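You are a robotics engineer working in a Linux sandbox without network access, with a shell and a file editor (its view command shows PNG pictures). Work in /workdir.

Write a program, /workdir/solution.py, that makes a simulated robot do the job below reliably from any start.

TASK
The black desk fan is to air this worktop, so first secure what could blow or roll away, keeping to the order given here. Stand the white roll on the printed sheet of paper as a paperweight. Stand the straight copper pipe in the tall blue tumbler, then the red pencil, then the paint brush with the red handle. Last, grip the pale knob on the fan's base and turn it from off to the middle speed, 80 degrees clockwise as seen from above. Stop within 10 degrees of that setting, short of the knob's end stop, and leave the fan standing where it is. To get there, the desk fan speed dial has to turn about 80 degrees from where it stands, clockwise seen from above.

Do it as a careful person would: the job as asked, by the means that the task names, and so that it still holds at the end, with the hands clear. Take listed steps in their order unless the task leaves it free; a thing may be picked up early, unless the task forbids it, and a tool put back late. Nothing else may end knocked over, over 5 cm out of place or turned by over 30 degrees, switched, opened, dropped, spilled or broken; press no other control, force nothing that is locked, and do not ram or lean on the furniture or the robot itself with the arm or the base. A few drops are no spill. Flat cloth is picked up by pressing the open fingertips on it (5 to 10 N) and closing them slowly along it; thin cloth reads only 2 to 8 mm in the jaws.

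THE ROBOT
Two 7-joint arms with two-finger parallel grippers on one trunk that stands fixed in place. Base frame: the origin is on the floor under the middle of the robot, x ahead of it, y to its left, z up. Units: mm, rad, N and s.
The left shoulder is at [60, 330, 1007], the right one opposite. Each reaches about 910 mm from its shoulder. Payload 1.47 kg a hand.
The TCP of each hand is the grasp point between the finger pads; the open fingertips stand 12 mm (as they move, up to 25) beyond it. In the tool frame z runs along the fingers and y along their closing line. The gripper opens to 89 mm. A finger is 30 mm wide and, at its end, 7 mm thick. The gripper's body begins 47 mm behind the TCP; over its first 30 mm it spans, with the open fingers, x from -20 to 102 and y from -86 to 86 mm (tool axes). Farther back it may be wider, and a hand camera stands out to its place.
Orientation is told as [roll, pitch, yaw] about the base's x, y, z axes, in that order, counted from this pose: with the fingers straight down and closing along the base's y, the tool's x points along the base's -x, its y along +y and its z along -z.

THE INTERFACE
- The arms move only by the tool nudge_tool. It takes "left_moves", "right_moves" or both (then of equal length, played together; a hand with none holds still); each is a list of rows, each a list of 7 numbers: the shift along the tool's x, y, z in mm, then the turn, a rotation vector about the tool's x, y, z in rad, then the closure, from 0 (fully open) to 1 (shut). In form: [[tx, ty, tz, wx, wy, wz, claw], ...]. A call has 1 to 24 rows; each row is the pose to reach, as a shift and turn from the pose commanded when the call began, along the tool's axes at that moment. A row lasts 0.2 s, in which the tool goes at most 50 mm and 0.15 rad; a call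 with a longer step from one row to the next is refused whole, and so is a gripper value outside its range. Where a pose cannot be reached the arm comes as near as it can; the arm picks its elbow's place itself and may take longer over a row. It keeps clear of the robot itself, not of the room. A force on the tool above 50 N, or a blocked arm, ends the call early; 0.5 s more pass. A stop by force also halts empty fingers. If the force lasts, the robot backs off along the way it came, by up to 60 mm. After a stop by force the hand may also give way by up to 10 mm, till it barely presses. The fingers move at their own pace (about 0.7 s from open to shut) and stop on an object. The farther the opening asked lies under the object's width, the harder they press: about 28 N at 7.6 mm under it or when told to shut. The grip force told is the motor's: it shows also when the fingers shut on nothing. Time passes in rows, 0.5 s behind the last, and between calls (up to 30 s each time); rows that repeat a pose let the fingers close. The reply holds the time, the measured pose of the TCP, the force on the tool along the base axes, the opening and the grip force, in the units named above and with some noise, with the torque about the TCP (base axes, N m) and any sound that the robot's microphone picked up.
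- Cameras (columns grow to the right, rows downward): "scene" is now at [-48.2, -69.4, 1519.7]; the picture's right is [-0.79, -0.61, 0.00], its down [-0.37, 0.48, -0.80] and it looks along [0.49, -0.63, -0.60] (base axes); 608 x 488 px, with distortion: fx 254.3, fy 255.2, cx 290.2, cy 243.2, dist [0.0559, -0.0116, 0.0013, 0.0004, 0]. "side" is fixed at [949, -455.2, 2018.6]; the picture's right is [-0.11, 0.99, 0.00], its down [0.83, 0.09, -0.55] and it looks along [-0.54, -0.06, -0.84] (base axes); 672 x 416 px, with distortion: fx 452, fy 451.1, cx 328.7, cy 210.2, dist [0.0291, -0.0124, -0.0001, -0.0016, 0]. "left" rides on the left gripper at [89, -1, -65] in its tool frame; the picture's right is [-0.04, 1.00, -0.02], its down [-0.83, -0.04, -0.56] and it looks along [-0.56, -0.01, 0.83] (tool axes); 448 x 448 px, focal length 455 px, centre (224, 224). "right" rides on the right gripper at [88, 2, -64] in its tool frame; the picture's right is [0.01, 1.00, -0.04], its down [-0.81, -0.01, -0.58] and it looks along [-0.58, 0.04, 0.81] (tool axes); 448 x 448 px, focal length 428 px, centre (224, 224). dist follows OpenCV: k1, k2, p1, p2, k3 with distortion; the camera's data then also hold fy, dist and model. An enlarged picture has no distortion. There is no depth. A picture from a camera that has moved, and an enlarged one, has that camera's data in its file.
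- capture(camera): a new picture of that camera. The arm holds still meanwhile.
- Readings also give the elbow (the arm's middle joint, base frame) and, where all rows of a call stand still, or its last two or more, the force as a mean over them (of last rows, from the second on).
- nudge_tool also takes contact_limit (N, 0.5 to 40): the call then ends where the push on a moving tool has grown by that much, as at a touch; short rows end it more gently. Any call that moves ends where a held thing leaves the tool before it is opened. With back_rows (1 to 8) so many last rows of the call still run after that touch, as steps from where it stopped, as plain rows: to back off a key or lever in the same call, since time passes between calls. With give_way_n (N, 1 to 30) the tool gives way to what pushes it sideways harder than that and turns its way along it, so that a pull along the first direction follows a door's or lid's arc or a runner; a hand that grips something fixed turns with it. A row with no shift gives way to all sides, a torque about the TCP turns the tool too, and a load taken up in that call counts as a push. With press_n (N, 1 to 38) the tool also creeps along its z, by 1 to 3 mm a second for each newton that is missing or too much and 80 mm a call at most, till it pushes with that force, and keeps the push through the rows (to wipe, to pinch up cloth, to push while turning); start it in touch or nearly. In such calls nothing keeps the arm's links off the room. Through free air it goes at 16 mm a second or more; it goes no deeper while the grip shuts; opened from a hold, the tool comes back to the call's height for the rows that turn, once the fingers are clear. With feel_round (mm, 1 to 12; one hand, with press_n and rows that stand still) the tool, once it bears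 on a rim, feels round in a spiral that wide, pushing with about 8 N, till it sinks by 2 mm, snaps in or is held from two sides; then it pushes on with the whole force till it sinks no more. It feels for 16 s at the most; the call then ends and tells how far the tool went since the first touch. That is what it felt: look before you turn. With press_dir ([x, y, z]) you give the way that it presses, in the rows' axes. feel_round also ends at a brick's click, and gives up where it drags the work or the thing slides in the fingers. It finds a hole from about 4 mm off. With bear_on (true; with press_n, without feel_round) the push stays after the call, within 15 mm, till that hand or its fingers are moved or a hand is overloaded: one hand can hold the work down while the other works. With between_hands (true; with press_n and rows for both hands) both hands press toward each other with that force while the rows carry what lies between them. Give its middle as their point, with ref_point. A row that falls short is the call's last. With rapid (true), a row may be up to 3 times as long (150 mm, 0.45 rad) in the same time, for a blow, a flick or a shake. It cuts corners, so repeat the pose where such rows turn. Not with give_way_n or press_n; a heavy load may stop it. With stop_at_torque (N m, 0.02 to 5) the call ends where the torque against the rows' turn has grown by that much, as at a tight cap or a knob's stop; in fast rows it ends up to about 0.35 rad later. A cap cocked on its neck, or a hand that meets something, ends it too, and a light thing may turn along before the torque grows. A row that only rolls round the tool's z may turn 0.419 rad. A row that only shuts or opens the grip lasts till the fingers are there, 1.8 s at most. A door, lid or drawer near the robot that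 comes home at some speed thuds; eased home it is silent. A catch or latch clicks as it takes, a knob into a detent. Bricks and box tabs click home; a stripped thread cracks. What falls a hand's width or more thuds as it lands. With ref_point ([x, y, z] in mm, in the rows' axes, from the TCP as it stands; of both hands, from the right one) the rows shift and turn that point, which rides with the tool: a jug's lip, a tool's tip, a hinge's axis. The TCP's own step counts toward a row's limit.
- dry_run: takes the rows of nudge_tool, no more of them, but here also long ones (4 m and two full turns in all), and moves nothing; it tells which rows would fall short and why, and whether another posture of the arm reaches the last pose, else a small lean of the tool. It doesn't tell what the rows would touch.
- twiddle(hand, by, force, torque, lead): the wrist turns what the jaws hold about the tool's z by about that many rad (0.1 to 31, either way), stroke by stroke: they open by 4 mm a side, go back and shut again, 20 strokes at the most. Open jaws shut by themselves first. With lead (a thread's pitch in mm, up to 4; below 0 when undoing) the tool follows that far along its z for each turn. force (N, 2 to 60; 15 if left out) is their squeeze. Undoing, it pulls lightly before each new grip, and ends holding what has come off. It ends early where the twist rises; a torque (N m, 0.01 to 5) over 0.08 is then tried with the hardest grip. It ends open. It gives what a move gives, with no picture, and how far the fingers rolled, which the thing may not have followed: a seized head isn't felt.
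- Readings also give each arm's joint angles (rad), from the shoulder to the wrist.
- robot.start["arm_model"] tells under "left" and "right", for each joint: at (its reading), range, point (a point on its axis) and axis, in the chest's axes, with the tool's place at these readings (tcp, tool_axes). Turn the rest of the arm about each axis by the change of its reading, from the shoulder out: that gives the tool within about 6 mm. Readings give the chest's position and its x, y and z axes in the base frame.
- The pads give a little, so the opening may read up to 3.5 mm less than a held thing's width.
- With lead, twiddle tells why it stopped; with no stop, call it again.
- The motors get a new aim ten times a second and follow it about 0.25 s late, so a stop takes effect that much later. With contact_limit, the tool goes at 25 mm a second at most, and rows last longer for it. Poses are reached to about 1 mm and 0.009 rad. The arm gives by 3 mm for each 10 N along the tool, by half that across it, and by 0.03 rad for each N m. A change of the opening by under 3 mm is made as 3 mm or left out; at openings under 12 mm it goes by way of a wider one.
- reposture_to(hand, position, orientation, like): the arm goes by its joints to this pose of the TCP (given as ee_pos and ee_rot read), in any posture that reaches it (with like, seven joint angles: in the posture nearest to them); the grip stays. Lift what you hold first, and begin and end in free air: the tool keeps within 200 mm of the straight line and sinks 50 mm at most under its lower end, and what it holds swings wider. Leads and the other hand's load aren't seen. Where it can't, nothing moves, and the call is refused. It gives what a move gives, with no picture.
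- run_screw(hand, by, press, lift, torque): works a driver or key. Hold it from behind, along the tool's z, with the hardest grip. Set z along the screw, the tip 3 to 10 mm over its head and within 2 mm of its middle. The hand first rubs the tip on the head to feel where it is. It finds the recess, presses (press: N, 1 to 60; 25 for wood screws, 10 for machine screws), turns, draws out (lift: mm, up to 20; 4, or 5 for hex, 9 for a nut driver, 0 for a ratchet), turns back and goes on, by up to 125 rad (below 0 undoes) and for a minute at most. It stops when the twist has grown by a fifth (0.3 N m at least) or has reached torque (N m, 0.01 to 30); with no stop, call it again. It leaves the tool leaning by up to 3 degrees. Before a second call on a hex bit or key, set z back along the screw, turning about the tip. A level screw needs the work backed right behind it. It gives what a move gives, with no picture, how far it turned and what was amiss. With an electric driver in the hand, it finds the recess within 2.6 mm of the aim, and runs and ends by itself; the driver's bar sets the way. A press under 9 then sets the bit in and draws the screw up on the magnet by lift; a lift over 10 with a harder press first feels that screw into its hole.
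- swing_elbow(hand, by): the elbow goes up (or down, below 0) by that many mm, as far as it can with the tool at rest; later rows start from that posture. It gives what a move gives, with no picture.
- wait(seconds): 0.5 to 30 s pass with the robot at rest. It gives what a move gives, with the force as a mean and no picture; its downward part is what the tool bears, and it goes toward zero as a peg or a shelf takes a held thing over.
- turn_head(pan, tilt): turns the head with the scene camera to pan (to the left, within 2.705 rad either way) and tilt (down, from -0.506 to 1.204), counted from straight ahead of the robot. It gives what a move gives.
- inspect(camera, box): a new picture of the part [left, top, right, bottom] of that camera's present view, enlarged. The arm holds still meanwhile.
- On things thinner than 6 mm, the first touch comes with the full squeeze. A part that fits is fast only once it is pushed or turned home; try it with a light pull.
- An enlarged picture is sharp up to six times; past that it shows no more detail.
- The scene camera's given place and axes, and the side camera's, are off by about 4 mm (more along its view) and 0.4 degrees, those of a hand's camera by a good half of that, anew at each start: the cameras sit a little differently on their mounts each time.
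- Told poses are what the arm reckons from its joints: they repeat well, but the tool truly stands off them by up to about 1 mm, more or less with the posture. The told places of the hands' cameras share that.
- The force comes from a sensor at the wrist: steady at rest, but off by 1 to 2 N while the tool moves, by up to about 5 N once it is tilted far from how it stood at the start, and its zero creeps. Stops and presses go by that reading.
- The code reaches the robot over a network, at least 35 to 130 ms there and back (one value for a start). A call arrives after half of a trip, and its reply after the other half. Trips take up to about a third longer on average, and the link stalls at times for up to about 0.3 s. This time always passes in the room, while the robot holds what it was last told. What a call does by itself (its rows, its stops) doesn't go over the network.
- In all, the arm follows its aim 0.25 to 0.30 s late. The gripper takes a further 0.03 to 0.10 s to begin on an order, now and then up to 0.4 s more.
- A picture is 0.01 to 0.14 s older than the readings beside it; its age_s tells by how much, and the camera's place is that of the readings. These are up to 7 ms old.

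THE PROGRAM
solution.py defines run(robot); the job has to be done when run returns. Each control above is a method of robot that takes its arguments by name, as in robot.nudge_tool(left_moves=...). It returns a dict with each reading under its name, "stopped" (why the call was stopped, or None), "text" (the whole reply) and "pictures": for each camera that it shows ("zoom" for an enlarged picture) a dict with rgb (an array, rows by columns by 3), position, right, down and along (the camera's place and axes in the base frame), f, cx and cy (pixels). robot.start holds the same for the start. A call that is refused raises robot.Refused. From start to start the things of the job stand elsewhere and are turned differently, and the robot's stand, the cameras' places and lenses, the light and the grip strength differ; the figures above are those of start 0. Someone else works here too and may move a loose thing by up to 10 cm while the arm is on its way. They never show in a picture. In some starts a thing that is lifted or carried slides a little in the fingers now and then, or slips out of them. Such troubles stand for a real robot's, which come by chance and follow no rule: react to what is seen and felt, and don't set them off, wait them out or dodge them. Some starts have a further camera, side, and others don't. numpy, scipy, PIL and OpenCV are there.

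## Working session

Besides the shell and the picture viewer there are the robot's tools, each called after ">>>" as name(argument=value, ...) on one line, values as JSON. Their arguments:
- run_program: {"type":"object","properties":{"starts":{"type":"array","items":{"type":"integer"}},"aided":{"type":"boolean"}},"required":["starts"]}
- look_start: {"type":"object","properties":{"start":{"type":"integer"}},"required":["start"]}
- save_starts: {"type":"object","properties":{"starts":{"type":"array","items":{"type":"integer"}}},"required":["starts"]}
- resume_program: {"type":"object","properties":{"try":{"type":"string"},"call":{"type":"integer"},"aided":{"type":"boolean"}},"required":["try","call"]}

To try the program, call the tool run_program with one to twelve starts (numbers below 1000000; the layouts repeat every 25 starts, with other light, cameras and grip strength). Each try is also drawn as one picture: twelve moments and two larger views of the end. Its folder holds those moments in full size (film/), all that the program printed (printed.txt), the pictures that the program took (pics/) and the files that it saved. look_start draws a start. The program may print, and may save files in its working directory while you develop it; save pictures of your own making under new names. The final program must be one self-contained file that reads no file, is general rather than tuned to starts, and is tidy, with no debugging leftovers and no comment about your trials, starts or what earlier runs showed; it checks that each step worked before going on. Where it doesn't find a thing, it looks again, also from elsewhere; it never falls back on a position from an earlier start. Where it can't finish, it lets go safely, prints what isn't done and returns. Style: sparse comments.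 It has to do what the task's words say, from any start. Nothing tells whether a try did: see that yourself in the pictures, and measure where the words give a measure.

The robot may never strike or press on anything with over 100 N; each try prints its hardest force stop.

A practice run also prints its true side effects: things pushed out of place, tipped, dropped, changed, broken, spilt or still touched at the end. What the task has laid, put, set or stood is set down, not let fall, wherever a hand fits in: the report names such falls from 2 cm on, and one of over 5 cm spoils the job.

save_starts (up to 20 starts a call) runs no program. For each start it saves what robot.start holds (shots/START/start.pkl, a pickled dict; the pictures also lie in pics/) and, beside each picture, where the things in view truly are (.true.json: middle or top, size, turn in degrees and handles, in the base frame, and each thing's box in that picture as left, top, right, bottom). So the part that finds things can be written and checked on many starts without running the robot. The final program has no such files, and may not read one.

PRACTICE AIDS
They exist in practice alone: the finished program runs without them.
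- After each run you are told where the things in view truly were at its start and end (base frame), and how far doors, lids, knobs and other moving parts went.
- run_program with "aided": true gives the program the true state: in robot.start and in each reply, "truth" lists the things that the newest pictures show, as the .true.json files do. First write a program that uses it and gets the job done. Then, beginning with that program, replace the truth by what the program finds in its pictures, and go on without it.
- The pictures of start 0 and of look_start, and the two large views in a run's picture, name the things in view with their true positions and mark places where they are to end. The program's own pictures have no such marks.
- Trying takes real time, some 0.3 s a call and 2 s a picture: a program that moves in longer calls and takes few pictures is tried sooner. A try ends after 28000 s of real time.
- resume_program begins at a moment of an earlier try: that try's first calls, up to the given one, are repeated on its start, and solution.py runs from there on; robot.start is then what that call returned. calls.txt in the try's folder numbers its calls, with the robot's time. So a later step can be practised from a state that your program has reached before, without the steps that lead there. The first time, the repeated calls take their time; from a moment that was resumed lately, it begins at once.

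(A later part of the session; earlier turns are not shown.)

View /tmp/a.png

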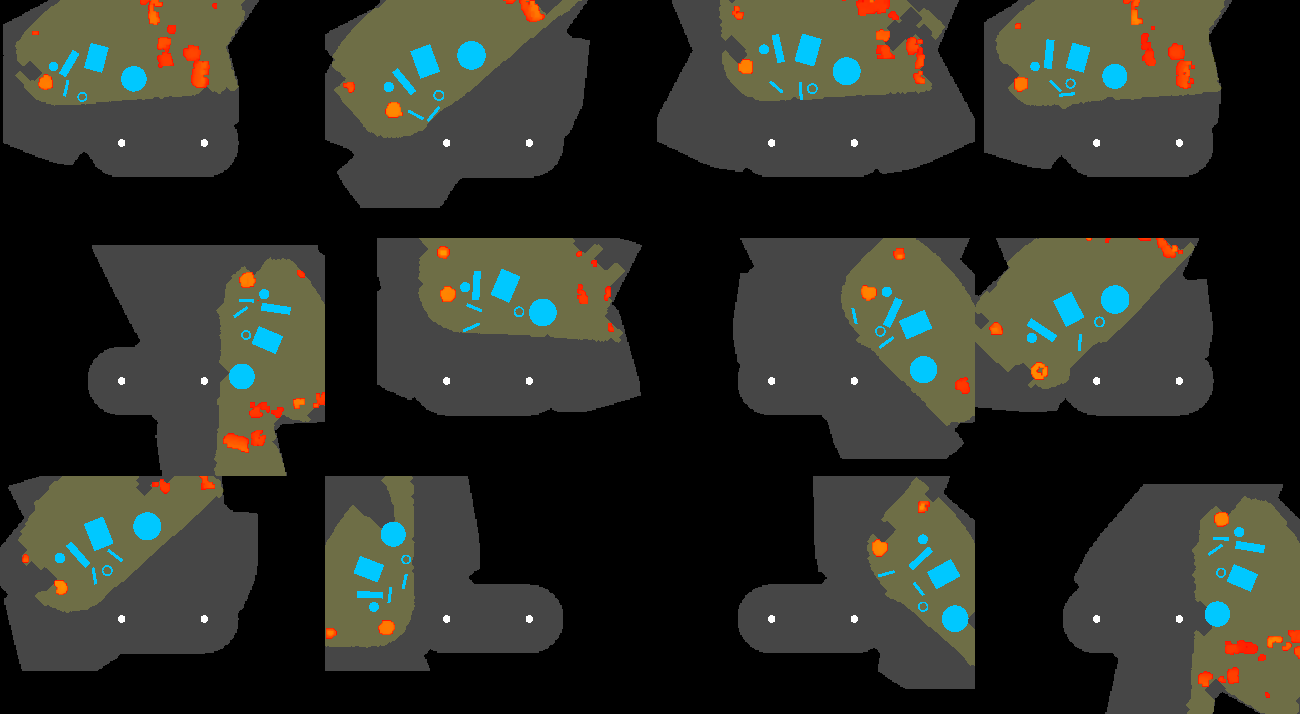

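```bash
cd /workdir/runs; sed -n 322,346p 038_start434/log.txt | cut -c1-170; echo; grep -n -B2 -A2 NOWAY 038_start435/log.txt | cut -c1-150; echo; grep -n "insert" 038_start440/log.txt | grep -v repos | cut -c1-150
```

```text
  277 t392.3 repos l insert>free_hands>set_down>swing>reposture [ 489.8  583.9 1212.5] F [0.2 0.8 0. ] M [-0.06, 0.12, -0.14] g 48.6  
  278 t393.2 repos l insert>free_hands>set_down>swing>reposture [ 522.6  553.9 1211. ] F [0.1 0.7 0. ] M [-0.06, 0.1, -0.11] g 48.6  
  279 t394.3 repos l insert>free_hands>set_down>swing>reposture [ 570.8  499.7 1210.6] F [0.2 0.6 0.1] M [-0.05, 0.13, -0.11] g 48.6  
  280 t395.4 repos l insert>free_hands>set_down>swing>reposture [ 625.   414.6 1213. ] F [0.2 0.6 0. ] M [-0.04, 0.11, -0.09] g 48.6  
  281 t396.5 repos l insert>free_hands>set_down>swing>reposture [ 652.4  346.3 1216.7] F [0.1 0.4 0.1] M [-0.03, 0.13, -0.1] g 48.6  
  282 t397.5 repos l insert>free_hands>set_down>swing>reposture [ 669.8  277.7 1220.6] F [ 0.1  0.5 -0.1] M [-0.04, 0.11, -0.08] g 48.3  
  283 t398.5 repos l insert>free_hands>set_down>swing>reposture [ 677.3  210.6 1226.5] F [ 0.2  0.8 -0.2] M [-0.04, 0.11, -0.12] g 48.3  
  284 t399.7 repos l insert>free_hands>set_down>swing>reposture [ 676.7  138.2 1233.7] F [0.  0.7 0.2] M [-0.01, 0.13, -0.09] g 48.3  
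  285 t401.1 repos l insert>free_hands>set_down>swing>reposture [ 664.5   63.4 1243.4] F [ 0.3  0.7 -0.1] M [0.0, 0.12, -0.1] g 48.3  
  286 t402.4 repos l insert>free_hands>set_down>swing>reposture [ 626.4   74.4 1245.3] F [0.4 0.5 0. ] M [0.03, 0.13, -0.08] g 48.3  
  287 t404.2 repos l insert>free_hands>set_down>swing>reposture [ 577.   -13.3 1145.2] F [0.1 0.5 0.1] M [0.04, 0.09, -0.04] g 47.9  
  288 t405.3 repos l insert>free_hands>set_down>swing>reposture [ 485.8  -87.9 1027.6] F [0.4 0.1 0. ] M [0.05, 0.08, -0.03] g 47.9  
  289 t406.3 repos l insert>free_hands>set_down>swing>reposture [507.4 -81.9 986.5] F [0.5 0.4 0.1] M [0.02, 0.09, -0.03] g 47.9  
  290 t408.1 repos l insert>free_hands>set_down>swing>reposture [522.7 -77.6 951.7] F [0.3 0.2 0. ] M [0.03, 0.09, -0.02] g 47.9  
  291 t409.0 repos l insert>free_hands>set_down>swing>reposture [535.7 -70.6 927. ] F [-0.1  0.6 -0.1] M [-0.02, 0.05, -0.04] g 47.9  
  292 t411.6 nudge l insert>free_hands>set_down>lower>feel [536.1 -71.2 878.4] F [0.2 0.7 0.9] M [-0.07, 0.05, -0.04] g 47.1  
  293 t413.8 nudge l insert>free_hands>set_down>lower>feel [537.  -71.4 875. ] F [0.5 0.3 1.6] M [-0.02, 0.09, -0.04] g 47.1 STOP stopped in row 8 (left hand): the force 
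  294 t415.4 nudge l insert>free_hands>set_down>jaws [537.  -71.4 875. ] F [0.3 0.3 0.8] M [-0.01, 0.08, -0.04] g 73.3  
  295 t417.8 nudge l insert>free_hands>set_down>leaving_by [505.2 -48.7 992. ] F [0.3 0.4 0.8] M [-0.02, 0.09, -0.05] g 73.3  
== set_down []  cpu2
== free_hands []  cpu2
!! insert [] Trouble the brush met the tumbler's rim
TROUBLE Trouble the brush met the tumbler's rim 
== free_hands []  cpu0
  296 t419.4 nudge l look_inside>find>face>jaws [505.2 -48.8 992.1] F [0.3 0.5 0.6] M [-0.04, 0.07, -0.05] g 88.9  

238-  216 t312.2 repos l insert>swing>reposture [ 457.1  379.8 1292.6] F [ 0.  -0.1 -0.1] M [-0.06, 0.05, 0.06] g 12.8  
239-  217 t313.1 repos l insert>swing>reposture [ 439.8  390.4 1283.8] F [-0.2 -0.1 -0.4] M [-0.03, 0.02, 0.03] g 12.8  
240:   NOWAY the arm took another posture than planned
241-  218 t314.2 repos l insert>swing>reposture [ 463.   379.9 1288.3] F [ 0.  -0.1 -0.6] M [-0.01, 0.02, 0.05] g 12.8  
242-  219 t315.2 repos l insert>swing>reposture [ 483.8  371.4 1288.7] F [ 0.1 -0.1 -0.1] M [-0.03, 0.04, 0.06] g 12.8  
--
299-  265 t382.5 repos l insert>swing>reposture [ 392.8  435.7 1245.3] F [0.3 0.  0.1] M [-0.04, 0.05, 0.06] g 13.7  
300-  266 t383.7 repos l insert>swing>reposture [ 440.6  391.1 1283.4] F [ 0.1  0.1 -0.3] M [-0.03, 0.03, 0.05] g 13.7  
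301:   NOWAY the arm took another posture than planned
302-  267 t384.7 repos l insert>swing>reposture [ 434.3  395.2 1293.1] F [ 0.1 -0.1 -0.2] M [-0.02, 0.02, 0.05] g 13.7  
303-  268 t385.7 repos l insert>swing>reposture [ 431.2  394.8 1297.6] F [ 0.4  0.1 -0.1] M [-0.04, 0.07, 0.1] g 13.7  
--
308-  273 t390.7 repos l insert>swing>reposture [ 444.5  378.3 1289.9] F [0. 0. 0.] M [-0.02, 0.03, 0.02] g 13.7  
309-  274 t391.8 repos l insert>swing>reposture [ 440.   378.2 1291. ] F [0.1 0.1 0. ] M [-0.04, 0.05, 0.05] g 13.7  
310:   NOWAY the arm took another posture than planned
311-  275 t392.9 repos l insert>swing>reposture [ 448.6  375.6 1303.4] F [0.2 0.1 0.2] M [-0.06, 0.04, 0.03] g 13.7  
312-  276 t393.9 repos l insert>swing>reposture [ 462.   376.  1309.5] F [0.  0.  0.1] M [-0.04, 0.02, 0.0] g 13.7  

223:  202 t305.1 nudge r insert>feel [ 457.6 -540.3 1122.6] F [ 0.2 -0.2 -0.4] M [0.0, 0.01, 0.02] g 12.0  
224:  203 t307.0 nudge r insert>feel [ 457.6 -541.5 1094. ] F [ 0.4 -0.2 -0.2] M [0.0, 0.04, 0.03] g 12.0  
227:  205 t308.7 nudge r insert>jaws [ 457.6 -541.5 1094.2] F [ 0.4 -0.4 -0.2] M [0.03, 0.0, 0.04] g 20.0  
228:  206 t311.8 nudge r insert>leaving_by [ 453.8 -542.1 1237.6] F [ 0.3 -0.3 -0.1] M [0.01, 0.0, 0.02] g 20.0  
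229:== insert [] None cpu1
333:  285 t427.3 nudge r insert>feel [ 456.6 -538.2 1135.2] F [-0.6 -0.9  0.2] M [0.12, -0.05, 0.17] g 12.8  
334:  286 t429.8 nudge r insert>feel [ 456.  -537.5 1094.4] F [-0.6 -0.7  0.3] M [0.11, -0.04, 0.15] g 12.8  
337:  288 t431.5 nudge r insert>jaws [ 456.1 -537.4 1094.7] F [-0.5 -0.6  0.3] M [0.09, -0.05, 0.14] g 20.0  
338:  289 t434.8 nudge r insert>leaving_by [ 449.9 -526.8 1243.3] F [-0.6 -0.7  0.1] M [0.08, -0.06, 0.15] g 20.0  
339:== insert [] None cpu1
383:  324 t486.7 nudge r insert>feel [ 450.6 -526.5 1196.2] F [-0.7 -1.6  0.4] M [0.13, 0.1, 0.24] g 50.0  
384:  325 t488.8 nudge r insert>feel [ 450.  -525.4 1177.2] F [-0.7 -1.9  0.2] M [0.11, -0.02, 0.35] g 50.0 STOP stopped in row 7 (right hand): the fo
385:  326 t491.5 nudge r insert>leaving_by [ 457.5 -539.1 1304.1] F [-0.8 -1.2  0.1] M [0.1, 0.05, 0.26] g 50.0  
386:  327 t497.0 nudge r insert>feel [ 449.4 -526.1 1194. ] F [-1.1 -1.4  0.3] M [0.15, 0.08, 0.29] g 50.0  
387:  328 t500.1 nudge r insert>feel [ 449.7 -525.9 1147. ] F [-0.8 -1.3  1.2] M [0.1, 0.07, 0.28] g 50.0 STOP stopped in row 12 (right hand): the for
388:  329 t503.4 nudge r insert>leaving_by [ 457.8 -539.  1305.8] F [-1.  -1.7 -0.1] M [0.08, 0.04, 0.28] g 50.0  
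389:  330 t508.9 nudge r insert>feel [ 449.4 -526.5 1206. ] F [-1.1 -1.4  0.3] M [0.12, 0.08, 0.31] g 50.0  
390:  331 t513.6 nudge r insert>feel [ 450.  -526.8 1111. ] F [-1.  -1.9  0.3] M [0.08, 0.11, 0.3] g 50.0  
393:  333 t515.3 nudge r insert>jaws [ 450.1 -526.9 1111. ] F [-0.9 -1.8  0.9] M [0.06, 0.09, 0.28] g 73.2  
394:  334 t519.5 nudge r insert>leaving_by [ 449.4 -515.8 1302.7] F [-0.7 -1.5  0.9] M [0.07, 0.08, 0.23] g 73.2  
395:== insert [] None cpu1
```

```bash
cd /workdir/runs; sed -n 280,321p 038_start434/log.txt | grep -v "repos" | cut -c1-170;  sed -n 345,420p 038_start434/log.txt | grep -v "repos" | grep "==\|insert\|PIC" | cut -c1-150
```

```text
   PIC 38 left tumbler find  el88 [0.3]
== find ['tumbler'] [430.8 645.2 844.5] yaw 0 [ 69.9  69.9 172.3]  cpu1
   PIC 39 left brush find  el75 [0.5]
== find ['brush'] [698.8 750.3 844.5] yaw -31 [205.1  47.6  17. ]  cpu0
== plan_pick [] left tilt 30 u along -62 skew 0.3 open 71 cost 3.6  cpu6
  246 t352.0 nudge l take>grasp>jaws [ 602.   769.6 1073.8] F [0.  0.3 0.7] M [0.0, 0.07, -0.05] g 70.7  
   PIC 40 left  check_place
== share brush 1.0
  254 t359.4 nudge l take>grasp>move [641.1 782.6 926.9] F [0.3 0.4 0.4] M [-0.05, 0.06, -0.04] g 70.7  
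   PIC 41 left  check_place
== share brush 1.0
  256 t362.3 nudge l take>grasp>lower>feel [640.8 783.3 872.6] F [0.1 0.5 0.5] M [-0.05, 0.04, -0.03] g 70.7  
  257 t364.8 nudge l take>grasp>lower>feel [641.1 782.6 867.3] F [0.2 0.4 1.6] M [-0.08, 0.06, -0.04] g 70.7 STOP stopped in row 9 (left hand): the force on the tool chan
  258 t365.6 nudge l take>grasp>move [641.1 782.8 872.3] F [0.2 0.5 0.4] M [-0.06, 0.05, -0.05] g 70.7  
  259 t367.1 nudge l take>grasp>jaws [641.2 782.7 874. ] F [-0.4  0.1  3.3] M [-0.14, 0.04, -0.06] g 50.9  
  260 t368.6 nudge l take>grasp>leaving_by [641.7 782.3 925.7] F [ 0.2  0.4 -0.2] M [-0.02, 0.09, -0.04] g 50.9  
== grasp []  cpu0
  272 t385.1 nudge l insert>feel [ 398.3  645.5 1170. ] F [ 0.1  0.8 -0.6] M [-0.05, 0.06, -0.14] g 48.6 STOP stopped in row 11 (left hand): the force on the tool changed
  273 t386.4 nudge l insert>leaving_by [ 397.6  644.2 1214.4] F [ 0.7  0.8 -0.1] M [-0.06, 0.13, -0.13] g 48.6  
  274 t387.6 nudge l insert>free_hands>jaws [ 397.6  644.1 1214.7] F [0.5 0.7 0. ] M [-0.05, 0.13, -0.13] g 48.6  
   CAUTION 0.8 4
== free_hands []  cpu0
   PIC 42 left tumbler find  el88 [0.3]
== find ['tumbler'] [430.8 645.5 844.5] yaw 0 [ 69.7  69.7 171.8]  cpu1
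   PIC 43 left brush find  el75 [0.5, 3.6]
== find ['brush'] [ 589.1 -112.3  844.5] yaw -38 [205.7  48.   17. ]  cpu1
== plan_pick [] left tilt 30 u along -62 skew 0.0 open 74 cost 2.0  cpu2
   PIC 44 left  check_place
== share brush 1.0
   PIC 45 left  check_place
== share brush 1.0
== grasp []  cpu0
  336 t483.8 nudge l insert>feel [ 411.3  645.4 1106.9] F [ 0.8  0.8 -0.1] M [-0.06, 0.14, -0.15] g 46.4  
  337 t487.2 nudge l insert>feel [ 411.4  645.4 1039.4] F [0.8 0.8 0. ] M [-0.05, 0.14, -0.13] g 46.4  
   PIC 46 left  check_place
== share tumbler 1.0
  339 t488.8 nudge l insert>jaws [ 411.4  645.4 1039.4] F [0.7 0.7 0.7] M [-0.04, 0.13, -0.12] g 67.6  
  340 t492.4 nudge l insert>leaving_by [ 399.2  645.9 1213.8] F [0.9 0.8 0.5] M [-0.06, 0.11, -0.15] g 67.6  
== insert [] None cpu1
   PIC 47 left tumbler find  el88 [0.3]
== find ['tumbler'] [431.3 645.2 844.5] yaw 0 [ 69.5  69.5 171.4]  cpu1
== differ 0.72
== free_hands []  cpu0
   PIC 48 left knob find  el40 [0.4]
```

>>> run_program(starts=[444,445,446,448,449,450,451,452,453,454,455,456])

```text
start 444: the program ran to its end; ended at 748 s after 493 calls; force stops 0; side effects: none; picture: runs/039_start444/film.png
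truly, at the start (base frame, mm): masking film roll middle [819.0, 207.0, 900.0], turned 81.0 degrees; delivery note middle [789.0, -135.0, 854.0], its own corners [[718.0, -36.0, 854.0], [672.0, -168.0, 854.0], [860.0, -234.0, 854.0], [907.0, -102.0, 854.0]], 100% lying open; copper pipe offcut middle [578.0, 63.0, 860.0], turned 153.0 degrees; tall tumbler middle [621.0, -21.0, 939.0], turned -86.0 degrees; carpenters pencil middle [459.0, -76.0, 857.0], turned -95.0 degrees; paint brush middle [779.0, 106.0, 861.0], turned -12.0 degrees; desk fan speed dial middle [548.0, -467.0, 898.0], turned to 0.0 degrees (shut 0.0, open 120.0); desk fan vanes middle [571.0, -452.0, 1105.0], turned to 0.0 degrees (shut 0.0, open 180.0); drink shaker lid middle [636.0, 250.0, 1037.0], turned 153.0 degrees
truly, at the end (base frame, mm): masking film roll middle [790.0, -137.0, 901.0], turned 23.0 degrees; delivery note middle [789.0, -135.0, 854.0], its own corners [[718.0, -36.0, 854.0], [672.0, -169.0, 854.0], [860.0, -234.0, 854.0], [907.0, -102.0, 854.0]], 100% lying open; copper pipe offcut middle [633.0, -9.0, 914.0], turned 37.0 degrees; tall tumbler middle [621.0, -21.0, 939.0], turned -86.0 degrees; carpenters pencil middle [625.0, -22.0, 912.0], turned -60.0 degrees; paint brush middle [621.0, -23.0, 962.0], turned 29.0 degrees; desk fan speed dial middle [549.0, -467.0, 898.0], turned to 81.8 degrees (shut 0.0, open 120.0)
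truly, parts that move: desk fan speed dial turns from 0 (shut) to 120 (open) degrees: 0 at the start, 0 to 81.8 on the way, 81.8 at the end; desk fan vanes turns from 0 (shut) to 180 (open) degrees: 0 at the start, 0 to 61715.9 on the way, 61715.9 at the end; shallow glass cupboard door turns from 0 (shut) to 100 (open) degrees: 0 at the start, 0 to 0 on the way, 0 at the end

start 445: the program ran to its end; ended at 628 s after 408 calls; force stops 0; side effects: none; picture: runs/039_start445/film.png
truly, at the start (base frame, mm): masking film roll middle [548.0, 810.0, 1015.0], turned -127.0 degrees; delivery note middle [756.0, 493.0, 962.0], its own corners [[622.0, 523.0, 962.0], [683.0, 377.0, 962.0], [889.0, 463.0, 962.0], [829.0, 609.0, 962.0]], 100% lying open; copper pipe offcut middle [243.0, 563.0, 970.0], turned 111.0 degrees; tall tumbler middle [578.0, 237.0, 1058.0], turned -103.0 degrees; carpenters pencil middle [401.0, 364.0, 966.0], turned -173.0 degrees; paint brush middle [505.0, 666.0, 971.0], turned 130.0 degrees; desk fan speed dial middle [757.0, 64.0, 1012.0], turned to 0.0 degrees (shut 0.0, open 120.0); drink shaker lid middle [316.0, 798.0, 1161.0], turned -140.0 degrees; drink shaker middle [316.0, 798.0, 1046.0], turned -140.0 degrees
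truly, at the end (base frame, mm): masking film roll middle [753.0, 491.0, 1015.0], turned 172.0 degrees; delivery note middle [756.0, 493.0, 962.0], its own corners [[622.0, 523.0, 962.0], [682.0, 377.0, 962.0], [889.0, 463.0, 962.0], [829.0, 609.0, 962.0]], 100% lying open; copper pipe offcut middle [598.0, 243.0, 1030.0], turned 180.0 degrees; tall tumbler middle [578.0, 237.0, 1058.0], turned -103.0 degrees; carpenters pencil middle [590.0, 215.0, 1033.0], turned -2.0 degrees; paint brush middle [577.0, 236.0, 1083.0], turned 0.0 degrees; desk fan speed dial middle [757.0, 64.0, 1012.0], turned to 79.5 degrees (shut 0.0, open 120.0)
truly, parts that move: desk fan speed dial turns from 0 (shut) to 120 (open) degrees: 0 at the start, 0 to 79.5 on the way, 79.5 at the end; shallow glass cupboard door turns from 0 (shut) to 100 (open) degrees: 0 at the start, 0 to 0 on the way, 0 at the end; desk fan vanes turns from 0 (shut) to 180 (open) degrees: 0 at the start, 0 to 193810 on the way, 193810 at the end

start 446: the program ran to its end; ended at 630 s after 418 calls; force stops 0; side effects: none; picture: runs/039_start446/film.png
truly, at the start (base frame, mm): masking film roll middle [560.0, 845.0, 1021.0], turned 54.0 degrees; delivery note middle [727.0, 516.0, 969.0], its own corners [[591.0, 541.0, 969.0], [657.0, 396.0, 969.0], [862.0, 490.0, 969.0], [796.0, 635.0, 969.0]], 100% lying open; copper pipe offcut middle [237.0, 602.0, 977.0], turned 153.0 degrees; tall tumbler middle [512.0, 240.0, 1066.0], turned 144.0 degrees; carpenters pencil middle [367.0, 448.0, 973.0], turned 153.0 degrees; paint brush middle [492.0, 625.0, 978.0], turned -127.0 degrees; desk fan speed dial middle [793.0, 72.0, 1020.0], turned to 0.0 degrees (shut 0.0,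 open 120.0); drink shaker lid middle [263.0, 712.0, 1170.0], turned -154.0 degrees; drink shaker middle [263.0, 712.0, 1054.0], turned -154.0 degrees
truly, at the end (base frame, mm): masking film roll middle [727.0, 515.0, 1021.0], turned -6.0 degrees; delivery note middle [727.0, 516.0, 969.0], its own corners [[591.0, 541.0, 969.0], [658.0, 396.0, 969.0], [863.0, 491.0, 969.0], [796.0, 635.0, 969.0]], 100% lying open; copper pipe offcut middle [505.0, 236.0, 1036.0], turned -2.0 degrees; tall tumbler middle [512.0, 240.0, 1066.0], turned 144.0 degrees; carpenters pencil middle [515.0, 213.0, 1041.0], turned -81.0 degrees; paint brush middle [514.0, 244.0, 1091.0], turned -100.0 degrees; desk fan speed dial middle [795.0, 71.0, 1020.0], turned to 80.4 degrees (shut 0.0, open 120.0)
truly, parts that move: desk fan speed dial turns from 0 (shut) to 120 (open) degrees: 0 at the start, 0 to 80.4 on the way, 80.4 at the end; desk fan vanes turns from 0 (shut) to 180 (open) degrees: 0 at the start, 0 to 191590 on the way, 191590 at the end; shallow glass cupboard door turns from 0 (shut) to 100 (open) degrees: 0 at the start, 0 to 0 on the way, 0 at the end

start 448: the program ran to its end; ended at 596 s after 404 calls; force stops 0; side effects: none; picture: runs/039_start448/film.png
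truly, at the start (base frame, mm): masking film roll middle [844.0, 366.0, 1004.0], turned -64.0 degrees; delivery note middle [810.0, 21.0, 954.0], its own corners [[724.0, 127.0, 953.0], [682.0, -24.0, 953.0], [896.0, -84.0, 954.0], [939.0, 67.0, 953.0]], 100% lying open; copper pipe offcut middle [685.0, 170.0, 961.0], turned 28.0 degrees; tall tumbler middle [529.0, 50.0, 1049.0], turned -46.0 degrees; carpenters pencil middle [545.0, 254.0, 957.0], turned -134.0 degrees; paint brush middle [777.0, 251.0, 962.0], turned -178.0 degrees; desk fan speed dial middle [586.0, -259.0, 1003.0], turned to 0.0 degrees (shut 0.0, open 120.0); drink shaker lid middle [552.0, 508.0, 1162.0], turned -174.0 degrees; desk fan vanes middle [604.0, -284.0, 1234.0], turned to 0.0 degrees (shut 0.0, open 180.0); drink shaker middle [552.0, 508.0, 1041.0], turned -174.0 degrees
truly, at the end (base frame, mm): masking film roll middle [809.0, 21.0, 1005.0], turned -154.0 degrees; delivery note middle [811.0, 21.0, 953.0], its own corners [[726.0, 127.0, 953.0], [682.0, -23.0, 953.0], [896.0, -85.0, 954.0], [939.0, 65.0, 953.0]], 100% lying open; copper pipe offcut middle [529.0, 61.0, 1021.0], turned -110.0 degrees; tall tumbler middle [529.0, 50.0, 1049.0], turned -46.0 degrees; carpenters pencil middle [546.0, 56.0, 1023.0], turned 87.0 degrees; paint brush middle [528.0, 50.0, 1072.0], turned 40.0 degrees; desk fan speed dial middle [585.0, -260.0, 1003.0], turned to 79.0 degrees (shut 0.0, open 120.0)
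truly, parts that move: desk fan speed dial turns from 0 (shut) to 120 (open) degrees: 0 at the start, 0 to 79 on the way, 79 at the end; desk fan vanes turns from 0 (shut) to 180 (open) degrees: 0 at the start, 0 to 97095.3 on the way, 97095.3 at the end; shallow china cupboard door turns from 0 (shut) to 100 (open) degrees: 19.3 at the start, 19.3 to 19.3 on the way, 19.3 at the end

start 449: the program ran to its end; ended at 635 s after 410 calls; force stops 0; side effects: none; picture: runs/039_start449/film.png
truly, at the start (base frame, mm): masking film roll middle [772.0, 351.0, 984.0], turned -109.0 degrees; delivery note middle [801.0, 2.0, 934.0], its own corners [[723.0, 110.0, 934.0], [673.0, -35.0, 934.0], [879.0, -106.0, 934.0], [929.0, 39.0, 934.0]], 100% lying open; copper pipe offcut middle [651.0, 350.0, 941.0], turned -15.0 degrees; tall tumbler middle [496.0, 117.0, 1027.0], turned -169.0 degrees; carpenters pencil middle [482.0, 216.0, 938.0], turned -8.0 degrees; paint brush middle [738.0, 207.0, 943.0], turned 160.0 degrees; desk fan speed dial middle [554.0, -274.0, 983.0], turned to 0.0 degrees (shut 0.0, open 120.0); desk fan vanes middle [578.0, -291.0, 1209.0], turned to 0.0 degrees (shut 0.0, open 180.0)
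truly, at the end (base frame, mm): masking film roll middle [801.0, 1.0, 985.0], turned 160.0 degrees; delivery note middle [800.0, 2.0, 934.0], its own corners [[722.0, 110.0, 934.0], [672.0, -35.0, 934.0], [878.0, -105.0, 934.0], [928.0, 40.0, 934.0]], 100% lying open; copper pipe offcut middle [500.0, 99.0, 1001.0], turned 110.0 degrees; tall tumbler middle [496.0, 117.0, 1027.0], turned -169.0 degrees; carpenters pencil middle [509.0, 121.0, 998.0], turned 105.0 degrees; paint brush middle [497.0, 114.0, 1051.0], turned -42.0 degrees; desk fan speed dial middle [553.0, -274.0, 983.0], turned to 80.4 degrees (shut 0.0, open 120.0)
truly, parts that move: desk fan speed dial turns from 0 (shut) to 120 (open) degrees: 0 at the start, 0 to 80.4 on the way, 80.4 at the end; desk fan vanes turns from 0 (shut) to 180 (open) degrees: 0 at the start, 0 to 53543.5 on the way, 53543.5 at the end; shallow glass cupboard door turns from 0 (shut) to 100 (open) degrees: 0 at the start, 0 to 0 on the way, 0 at the end; outer curved door turns from 0 (shut) to 80 (open) degrees: 0 at the start, 0 to 0 on the way, 0 at the end

start 450: the program ran to its end; ended at 547 s after 378 calls; force stops 0; side effects: none; picture: runs/039_start450/film.png
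truly, at the start (base frame, mm): masking film roll middle [611.0, -704.0, 925.0], turned 55.0 degrees; delivery note middle [476.0, -1012.0, 877.0], its own corners [[488.0, -888.0, 876.0], [363.0, -959.0, 876.0], [464.0, -1137.0, 877.0], [590.0, -1065.0, 876.0]], 100% lying open; copper pipe offcut middle [508.0, -554.0, 883.0], turned 60.0 degrees; tall tumbler middle [284.0, -940.0, 964.0], turned -14.0 degrees; carpenters pencil middle [385.0, -666.0, 880.0], turned 172.0 degrees; paint brush middle [629.0, -831.0, 884.0], turned -39.0 degrees; desk fan speed dial middle [102.0, -1070.0, 922.0], turned to 0.0 degrees (shut 0.0, open 120.0)
truly, at the end (base frame, mm): masking film roll middle [478.0, -1010.0, 925.0], turned -65.0 degrees; delivery note middle [476.0, -1012.0, 877.0], its own corners [[488.0, -888.0, 876.0], [363.0, -960.0, 876.0], [465.0, -1137.0, 877.0], [590.0, -1065.0, 876.0]], 100% lying open; copper pipe offcut middle [297.0, -953.0, 939.0], turned 179.0 degrees; tall tumbler middle [284.0, -940.0, 964.0], turned -14.0 degrees; carpenters pencil middle [290.0, -940.0, 936.0], turned 65.0 degrees; paint brush middle [282.0, -937.0, 988.0], turned -39.0 degrees; desk fan speed dial middle [102.0, -1069.0, 922.0], turned to 79.4 degrees (shut 0.0, open 120.0)
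truly, parts that move: desk fan speed dial turns from 0 (shut) to 120 (open) degrees: 0 at the start, 0 to 79.4 on the way, 79.4 at the end; desk fan vanes turns from 0 (shut) to 180 (open) degrees: 0 at the start, 0 to 135271 on the way, 135271 at the end; shallow glass cupboard door turns from 0 (shut) to 100 (open) degrees: 0 at the start, 0 to 0 on the way, 0 at the end; outer curved door turns from 0 (shut) to 80 (open) degrees: 0 at the start, 0 to 0 on the way, 0 at the end

start 451: the program ran to its end; ended at 567 s after 373 calls; force stops 0; side effects: none; picture: runs/039_start451/film.png
truly, at the start (base frame, mm): masking film roll middle [593.0, 777.0, 983.0], turned 106.0 degrees; delivery note middle [783.0, 496.0, 934.0], its own corners [[652.0, 522.0, 933.0], [715.0, 382.0, 933.0], [914.0, 471.0, 934.0], [851.0, 611.0, 933.0]], 100% lying open; copper pipe offcut middle [311.0, 577.0, 941.0], turned -156.0 degrees; tall tumbler middle [563.0, 253.0, 1027.0], turned -137.0 degrees; carpenters pencil middle [450.0, 435.0, 937.0], turned 83.0 degrees; paint brush middle [609.0, 646.0, 942.0], turned -136.0 degrees; desk fan speed dial middle [811.0, 71.0, 982.0], turned to 0.0 degrees (shut 0.0, open 120.0)
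truly, at the end (base frame, mm): masking film roll middle [782.0, 497.0, 983.0], turned 47.0 degrees; delivery note middle [783.0, 496.0, 934.0], its own corners [[652.0, 523.0, 933.0], [714.0, 382.0, 933.0], [914.0, 470.0, 934.0], [852.0, 610.0, 933.0]], 100% lying open; copper pipe offcut middle [574.0, 259.0, 1000.0], turned 86.0 degrees; tall tumbler middle [563.0, 253.0, 1027.0], turned -137.0 degrees; carpenters pencil middle [569.0, 240.0, 1003.0], turned 77.0 degrees; paint brush middle [551.0, 252.0, 1052.0], turned 2.0 degrees; desk fan speed dial middle [811.0, 70.0, 982.0], turned to 81.1 degrees (shut 0.0, open 120.0)
truly, parts that move: desk fan speed dial turns from 0 (shut) to 120 (open) degrees: 0 at the start, 0 to 81.1 on the way, 81.1 at the end; desk fan vanes turns from 0 (shut) to 180 (open) degrees: 0 at the start, 0 to 88217.7 on the way, 88217.7 at the end; shallow glass cupboard door turns from 0 (shut) to 100 (open) degrees: 0 at the start, 0 to 0 on the way, 0 at the end

start 452: the program ran to its end; ended at 749 s after 471 calls; force stops 0; side effects: none; picture: runs/039_start452/film.png
truly, at the start (base frame, mm): masking film roll middle [423.0, 774.0, 1000.0], turned -128.0 degrees; delivery note middle [734.0, 540.0, 950.0], its own corners [[600.0, 560.0, 950.0], [670.0, 420.0, 950.0], [869.0, 520.0, 950.0], [798.0, 660.0, 950.0]], 100% lying open; copper pipe offcut middle [477.0, 468.0, 957.0], turned -21.0 degrees; tall tumbler middle [300.0, 536.0, 1045.0], turned -173.0 degrees; carpenters pencil middle [573.0, 563.0, 953.0], turned 38.0 degrees; paint brush middle [534.0, 752.0, 958.0], turned 36.0 degrees; desk fan speed dial middle [769.0, 140.0, 1000.0], turned to 0.0 degrees (shut 0.0, open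 120.0)
truly, at the end (base frame, mm): masking film roll middle [735.0, 540.0, 1001.0], turned 172.0 degrees; delivery note middle [735.0, 542.0, 950.0], its own corners [[600.0, 563.0, 950.0], [669.0, 423.0, 950.0], [869.0, 520.0, 950.0], [800.0, 661.0, 950.0]], 100% lying open; copper pipe offcut middle [315.0, 526.0, 1018.0], turned -34.0 degrees; tall tumbler middle [300.0, 536.0, 1045.0], turned -173.0 degrees; carpenters pencil middle [287.0, 559.0, 1020.0], turned -61.0 degrees; paint brush middle [303.0, 530.0, 1070.0], turned -22.0 degrees; desk fan speed dial middle [770.0, 139.0, 1000.0], turned to 81.5 degrees (shut 0.0, open 120.0)
truly, parts that move: desk fan speed dial turns from 0 (shut) to 120 (open) degrees: 0 at the start, 0 to 81.5 on the way, 81.5 at the end; desk fan vanes turns from 0 (shut) to 180 (open) degrees: 0 at the start, 0 to 195702 on the way, 195702 at the end; shallow glass cupboard door turns from 0 (shut) to 100 (open) degrees: 0 at the start, 0 to 0 on the way, 0 at the end

start 453: the program ran to its end; ended at 557 s after 384 calls; force stops 0; side effects: none; picture: runs/039_start453/film.png
truly, at the start (base frame, mm): masking film roll middle [827.0, 254.0, 907.0], turned 51.0 degrees; delivery note middle [808.0, -92.0, 860.0], its own corners [[734.0, 6.0, 860.0], [690.0, -129.0, 860.0], [882.0, -191.0, 860.0], [926.0, -56.0, 860.0]], 100% lying open; copper pipe offcut middle [570.0, 186.0, 867.0], turned 5.0 degrees; tall tumbler middle [537.0, 96.0, 946.0], turned -163.0 degrees; carpenters pencil middle [488.0, -63.0, 863.0], turned 150.0 degrees; paint brush middle [780.0, 118.0, 868.0], turned -178.0 degrees; desk fan speed dial middle [567.0, -385.0, 905.0], turned to 0.0 degrees (shut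 0.0, open 120.0); desk fan vanes middle [594.0, -381.0, 1115.0], turned to 0.0 degrees (shut 0.0, open 180.0); desk fan middle [634.0, -374.0, 1052.0], turned -81.0 degrees
truly, at the end (base frame, mm): masking film roll middle [785.0, -85.0, 907.0], turned -8.0 degrees; delivery note middle [808.0, -93.0, 860.0], its own corners [[734.0, 6.0, 860.0], [691.0, -129.0, 860.0], [883.0, -191.0, 860.0], [926.0, -56.0, 860.0]], 100% lying open; copper pipe offcut middle [557.0, 95.0, 921.0], turned -168.0 degrees; tall tumbler middle [537.0, 96.0, 946.0], turned -163.0 degrees; carpenters pencil middle [533.0, 116.0, 924.0], turned 16.0 degrees; paint brush middle [533.0, 94.0, 970.0], turned 40.0 degrees; desk fan speed dial middle [567.0, -386.0, 905.0], turned to 78.7 degrees (shut 0.0, open 120.0)
truly, parts that move: desk fan speed dial turns from 0 (shut) to 120 (open) degrees: 0 at the start, 0 to 78.7 on the way, 78.7 at the end; desk fan vanes turns from 0 (shut) to 180 (open) degrees: 0 at the start, 0 to 59665.9 on the way, 59665.9 at the end; shallow glass cupboard door turns from 0 (shut) to 100 (open) degrees: 0 at the start, 0 to 0 on the way, 0 at the end; outer curved door turns from 0 (shut) to 80 (open) degrees: 0 at the start, 0 to 0 on the way, 0 at the end

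start 454: the program ran to its end; ended at 550 s after 371 calls; force stops 0; side effects: none; picture: runs/039_start454/film.png
truly, at the start (base frame, mm): masking film roll middle [871.0, -252.0, 882.0], turned 5.0 degrees; delivery note middle [875.0, -578.0, 838.0], its own corners [[818.0, -473.0, 838.0], [756.0, -596.0, 838.0], [931.0, -684.0, 838.0], [993.0, -560.0, 838.0]], 100% lying open; copper pipe offcut middle [652.0, -345.0, 844.0], turned -63.0 degrees; tall tumbler middle [674.0, -633.0, 921.0], turned 89.0 degrees; carpenters pencil middle [601.0, -456.0, 841.0], turned -109.0 degrees; paint brush middle [890.0, -358.0, 845.0], turned 171.0 degrees; desk fan speed dial middle [602.0, -852.0, 882.0], turned to 0.0 degrees (shut 0.0, open 120.0)
truly, at the end (base frame, mm): masking film roll middle [876.0, -576.0, 882.0], turned -23.0 degrees; delivery note middle [875.0, -578.0, 838.0], its own corners [[818.0, -473.0, 838.0], [757.0, -596.0, 838.0], [931.0, -683.0, 838.0], [993.0, -560.0, 838.0]], 100% lying open; copper pipe offcut middle [678.0, -628.0, 896.0], turned -81.0 degrees; tall tumbler middle [680.0, -632.0, 921.0], turned 91.0 degrees; carpenters pencil middle [673.0, -640.0, 895.0], turned -55.0 degrees; paint brush middle [681.0, -633.0, 942.0], turned 155.0 degrees; desk fan speed dial middle [602.0, -852.0, 882.0], turned to 80.0 degrees (shut 0.0, open 120.0)
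truly, parts that move: desk fan speed dial turns from 0 (shut) to 120 (open) degrees: 0 at the start, 0 to 80 on the way, 80 at the end; desk fan vanes turns from 0 (shut) to 180 (open) degrees: 0 at the start, 0 to 114598 on the way, 114598 at the end; shallow glass cupboard door turns from 0 (shut) to 100 (open) degrees: 0 at the start, 0 to 0 on the way, 0 at the end; outer curved door turns from 0 (shut) to 80 (open) degrees: 15.3 at the start, 15.3 to 15.3 on the way, 15.3 at the end; shallow china cupboard door turns from 0 (shut) to 100 (open) degrees: 18.8 at the start, 18.8 to 18.8 on the way, 18.8 at the end

start 455: the program ran to its end; ended at 524 s after 346 calls; force stops 0; side effects: none; picture: runs/039_start455/film.png
truly, at the start (base frame, mm): masking film roll middle [710.0, 886.0, 922.0], turned 78.0 degrees; delivery note middle [766.0, 554.0, 875.0], its own corners [[686.0, 649.0, 875.0], [650.0, 511.0, 875.0], [845.0, 459.0, 875.0], [882.0, 597.0, 875.0]], 100% lying open; copper pipe offcut middle [535.0, 650.0, 882.0], turned -68.0 degrees; tall tumbler middle [543.0, 513.0, 962.0], turned -176.0 degrees; carpenters pencil middle [442.0, 690.0, 878.0], turned 129.0 degrees; paint brush middle [728.0, 763.0, 883.0], turned -175.0 degrees; desk fan speed dial middle [563.0, 217.0, 921.0], turned to 0.0 degrees (shut 0.0, open 120.0); desk fan vanes middle [585.0, 234.0, 1130.0], turned to 0.0 degrees (shut 0.0, open 180.0); desk fan middle [617.0, 258.0, 1067.0], turned -52.0 degrees
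truly, at the end (base frame, mm): masking film roll middle [765.0, 558.0, 922.0], turned -12.0 degrees; delivery note middle [766.0, 554.0, 875.0], its own corners [[687.0, 649.0, 875.0], [650.0, 511.0, 875.0], [845.0, 459.0, 875.0], [882.0, 597.0, 875.0]], 100% lying open; copper pipe offcut middle [554.0, 498.0, 937.0], turned 160.0 degrees; tall tumbler middle [543.0, 513.0, 962.0], turned -176.0 degrees; carpenters pencil middle [559.0, 528.0, 939.0], turned 44.0 degrees; paint brush middle [547.0, 510.0, 984.0], turned -21.0 degrees; desk fan speed dial middle [563.0, 217.0, 921.0], turned to 80.3 degrees (shut 0.0, open 120.0)
truly, parts that move: desk fan speed dial turns from 0 (shut) to 120 (open) degrees: 0 at the start, 0 to 80.3 on the way, 80.3 at the end; desk fan vanes turns from 0 (shut) to 180 (open) degrees: 0 at the start, 0 to 93696.2 on the way, 93696.2 at the end; outer curved door turns from 0 (shut) to 80 (open) degrees: 0 at the start, 0 to 0 on the way, 0 at the end; shallow china cupboard door turns from 0 (shut) to 100 (open) degrees: 0 at the start, 0 to 0 on the way, 0 at the end; shallow glass cupboard door turns from 0 (shut) to 100 (open) degrees: 19.2 at the start, 19.2 to 19.2 on the way, 19.2 at the end

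start 456: the program ran to its end; ended at 542 s after 369 calls; force stops 0; side effects: none; picture: runs/039_start456/film.png
truly, at the start (base frame, mm): masking film roll middle [692.0, -634.0, 970.0], turned -61.0 degrees; delivery note middle [447.0, -887.0, 922.0], its own corners [[481.0, -759.0, 922.0], [338.0, -813.0, 922.0], [413.0, -1015.0, 922.0], [556.0, -962.0, 922.0]], 100% lying open; copper pipe offcut middle [397.0, -577.0, 929.0], turned -53.0 degrees; tall tumbler middle [260.0, -686.0, 1015.0], turned 4.0 degrees; carpenters pencil middle [428.0, -453.0, 926.0], turned 7.0 degrees; paint brush middle [604.0, -694.0, 931.0], turned -43.0 degrees; desk fan speed dial middle [96.0, -872.0, 971.0], turned to 0.0 degrees (shut 0.0, open 120.0); desk fan vanes middle [94.0, -902.0, 1195.0], turned to 0.0 degrees (shut 0.0, open 180.0); desk fan middle [92.0, -944.0, 1127.0], turned 177.0 degrees
truly, at the end (base frame, mm): masking film roll middle [447.0, -887.0, 971.0], turned 172.0 degrees; delivery note middle [447.0, -887.0, 922.0], its own corners [[481.0, -759.0, 922.0], [338.0, -813.0, 922.0], [414.0, -1015.0, 922.0], [557.0, -962.0, 922.0]], 100% lying open; copper pipe offcut middle [252.0, -693.0, 987.0], turned -2.0 degrees; tall tumbler middle [260.0, -686.0, 1015.0], turned 3.0 degrees; carpenters pencil middle [272.0, -697.0, 988.0], turned 57.0 degrees; paint brush middle [261.0, -682.0, 1039.0], turned -96.0 degrees; desk fan speed dial middle [96.0, -872.0, 971.0], turned to 78.0 degrees (shut 0.0, open 120.0)
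truly, parts that move: desk fan speed dial turns from 0 (shut) to 120 (open) degrees: 0 at the start, 0 to 78 on the way, 78 at the end; desk fan vanes turns from 0 (shut) to 180 (open) degrees: 0 at the start, 0 to 120675 on the way, 120675 at the end; shallow glass cupboard door turns from 0 (shut) to 100 (open) degrees: 18.2 at the start, 18.2 to 18.2 on the way, 18.2 at the end
```

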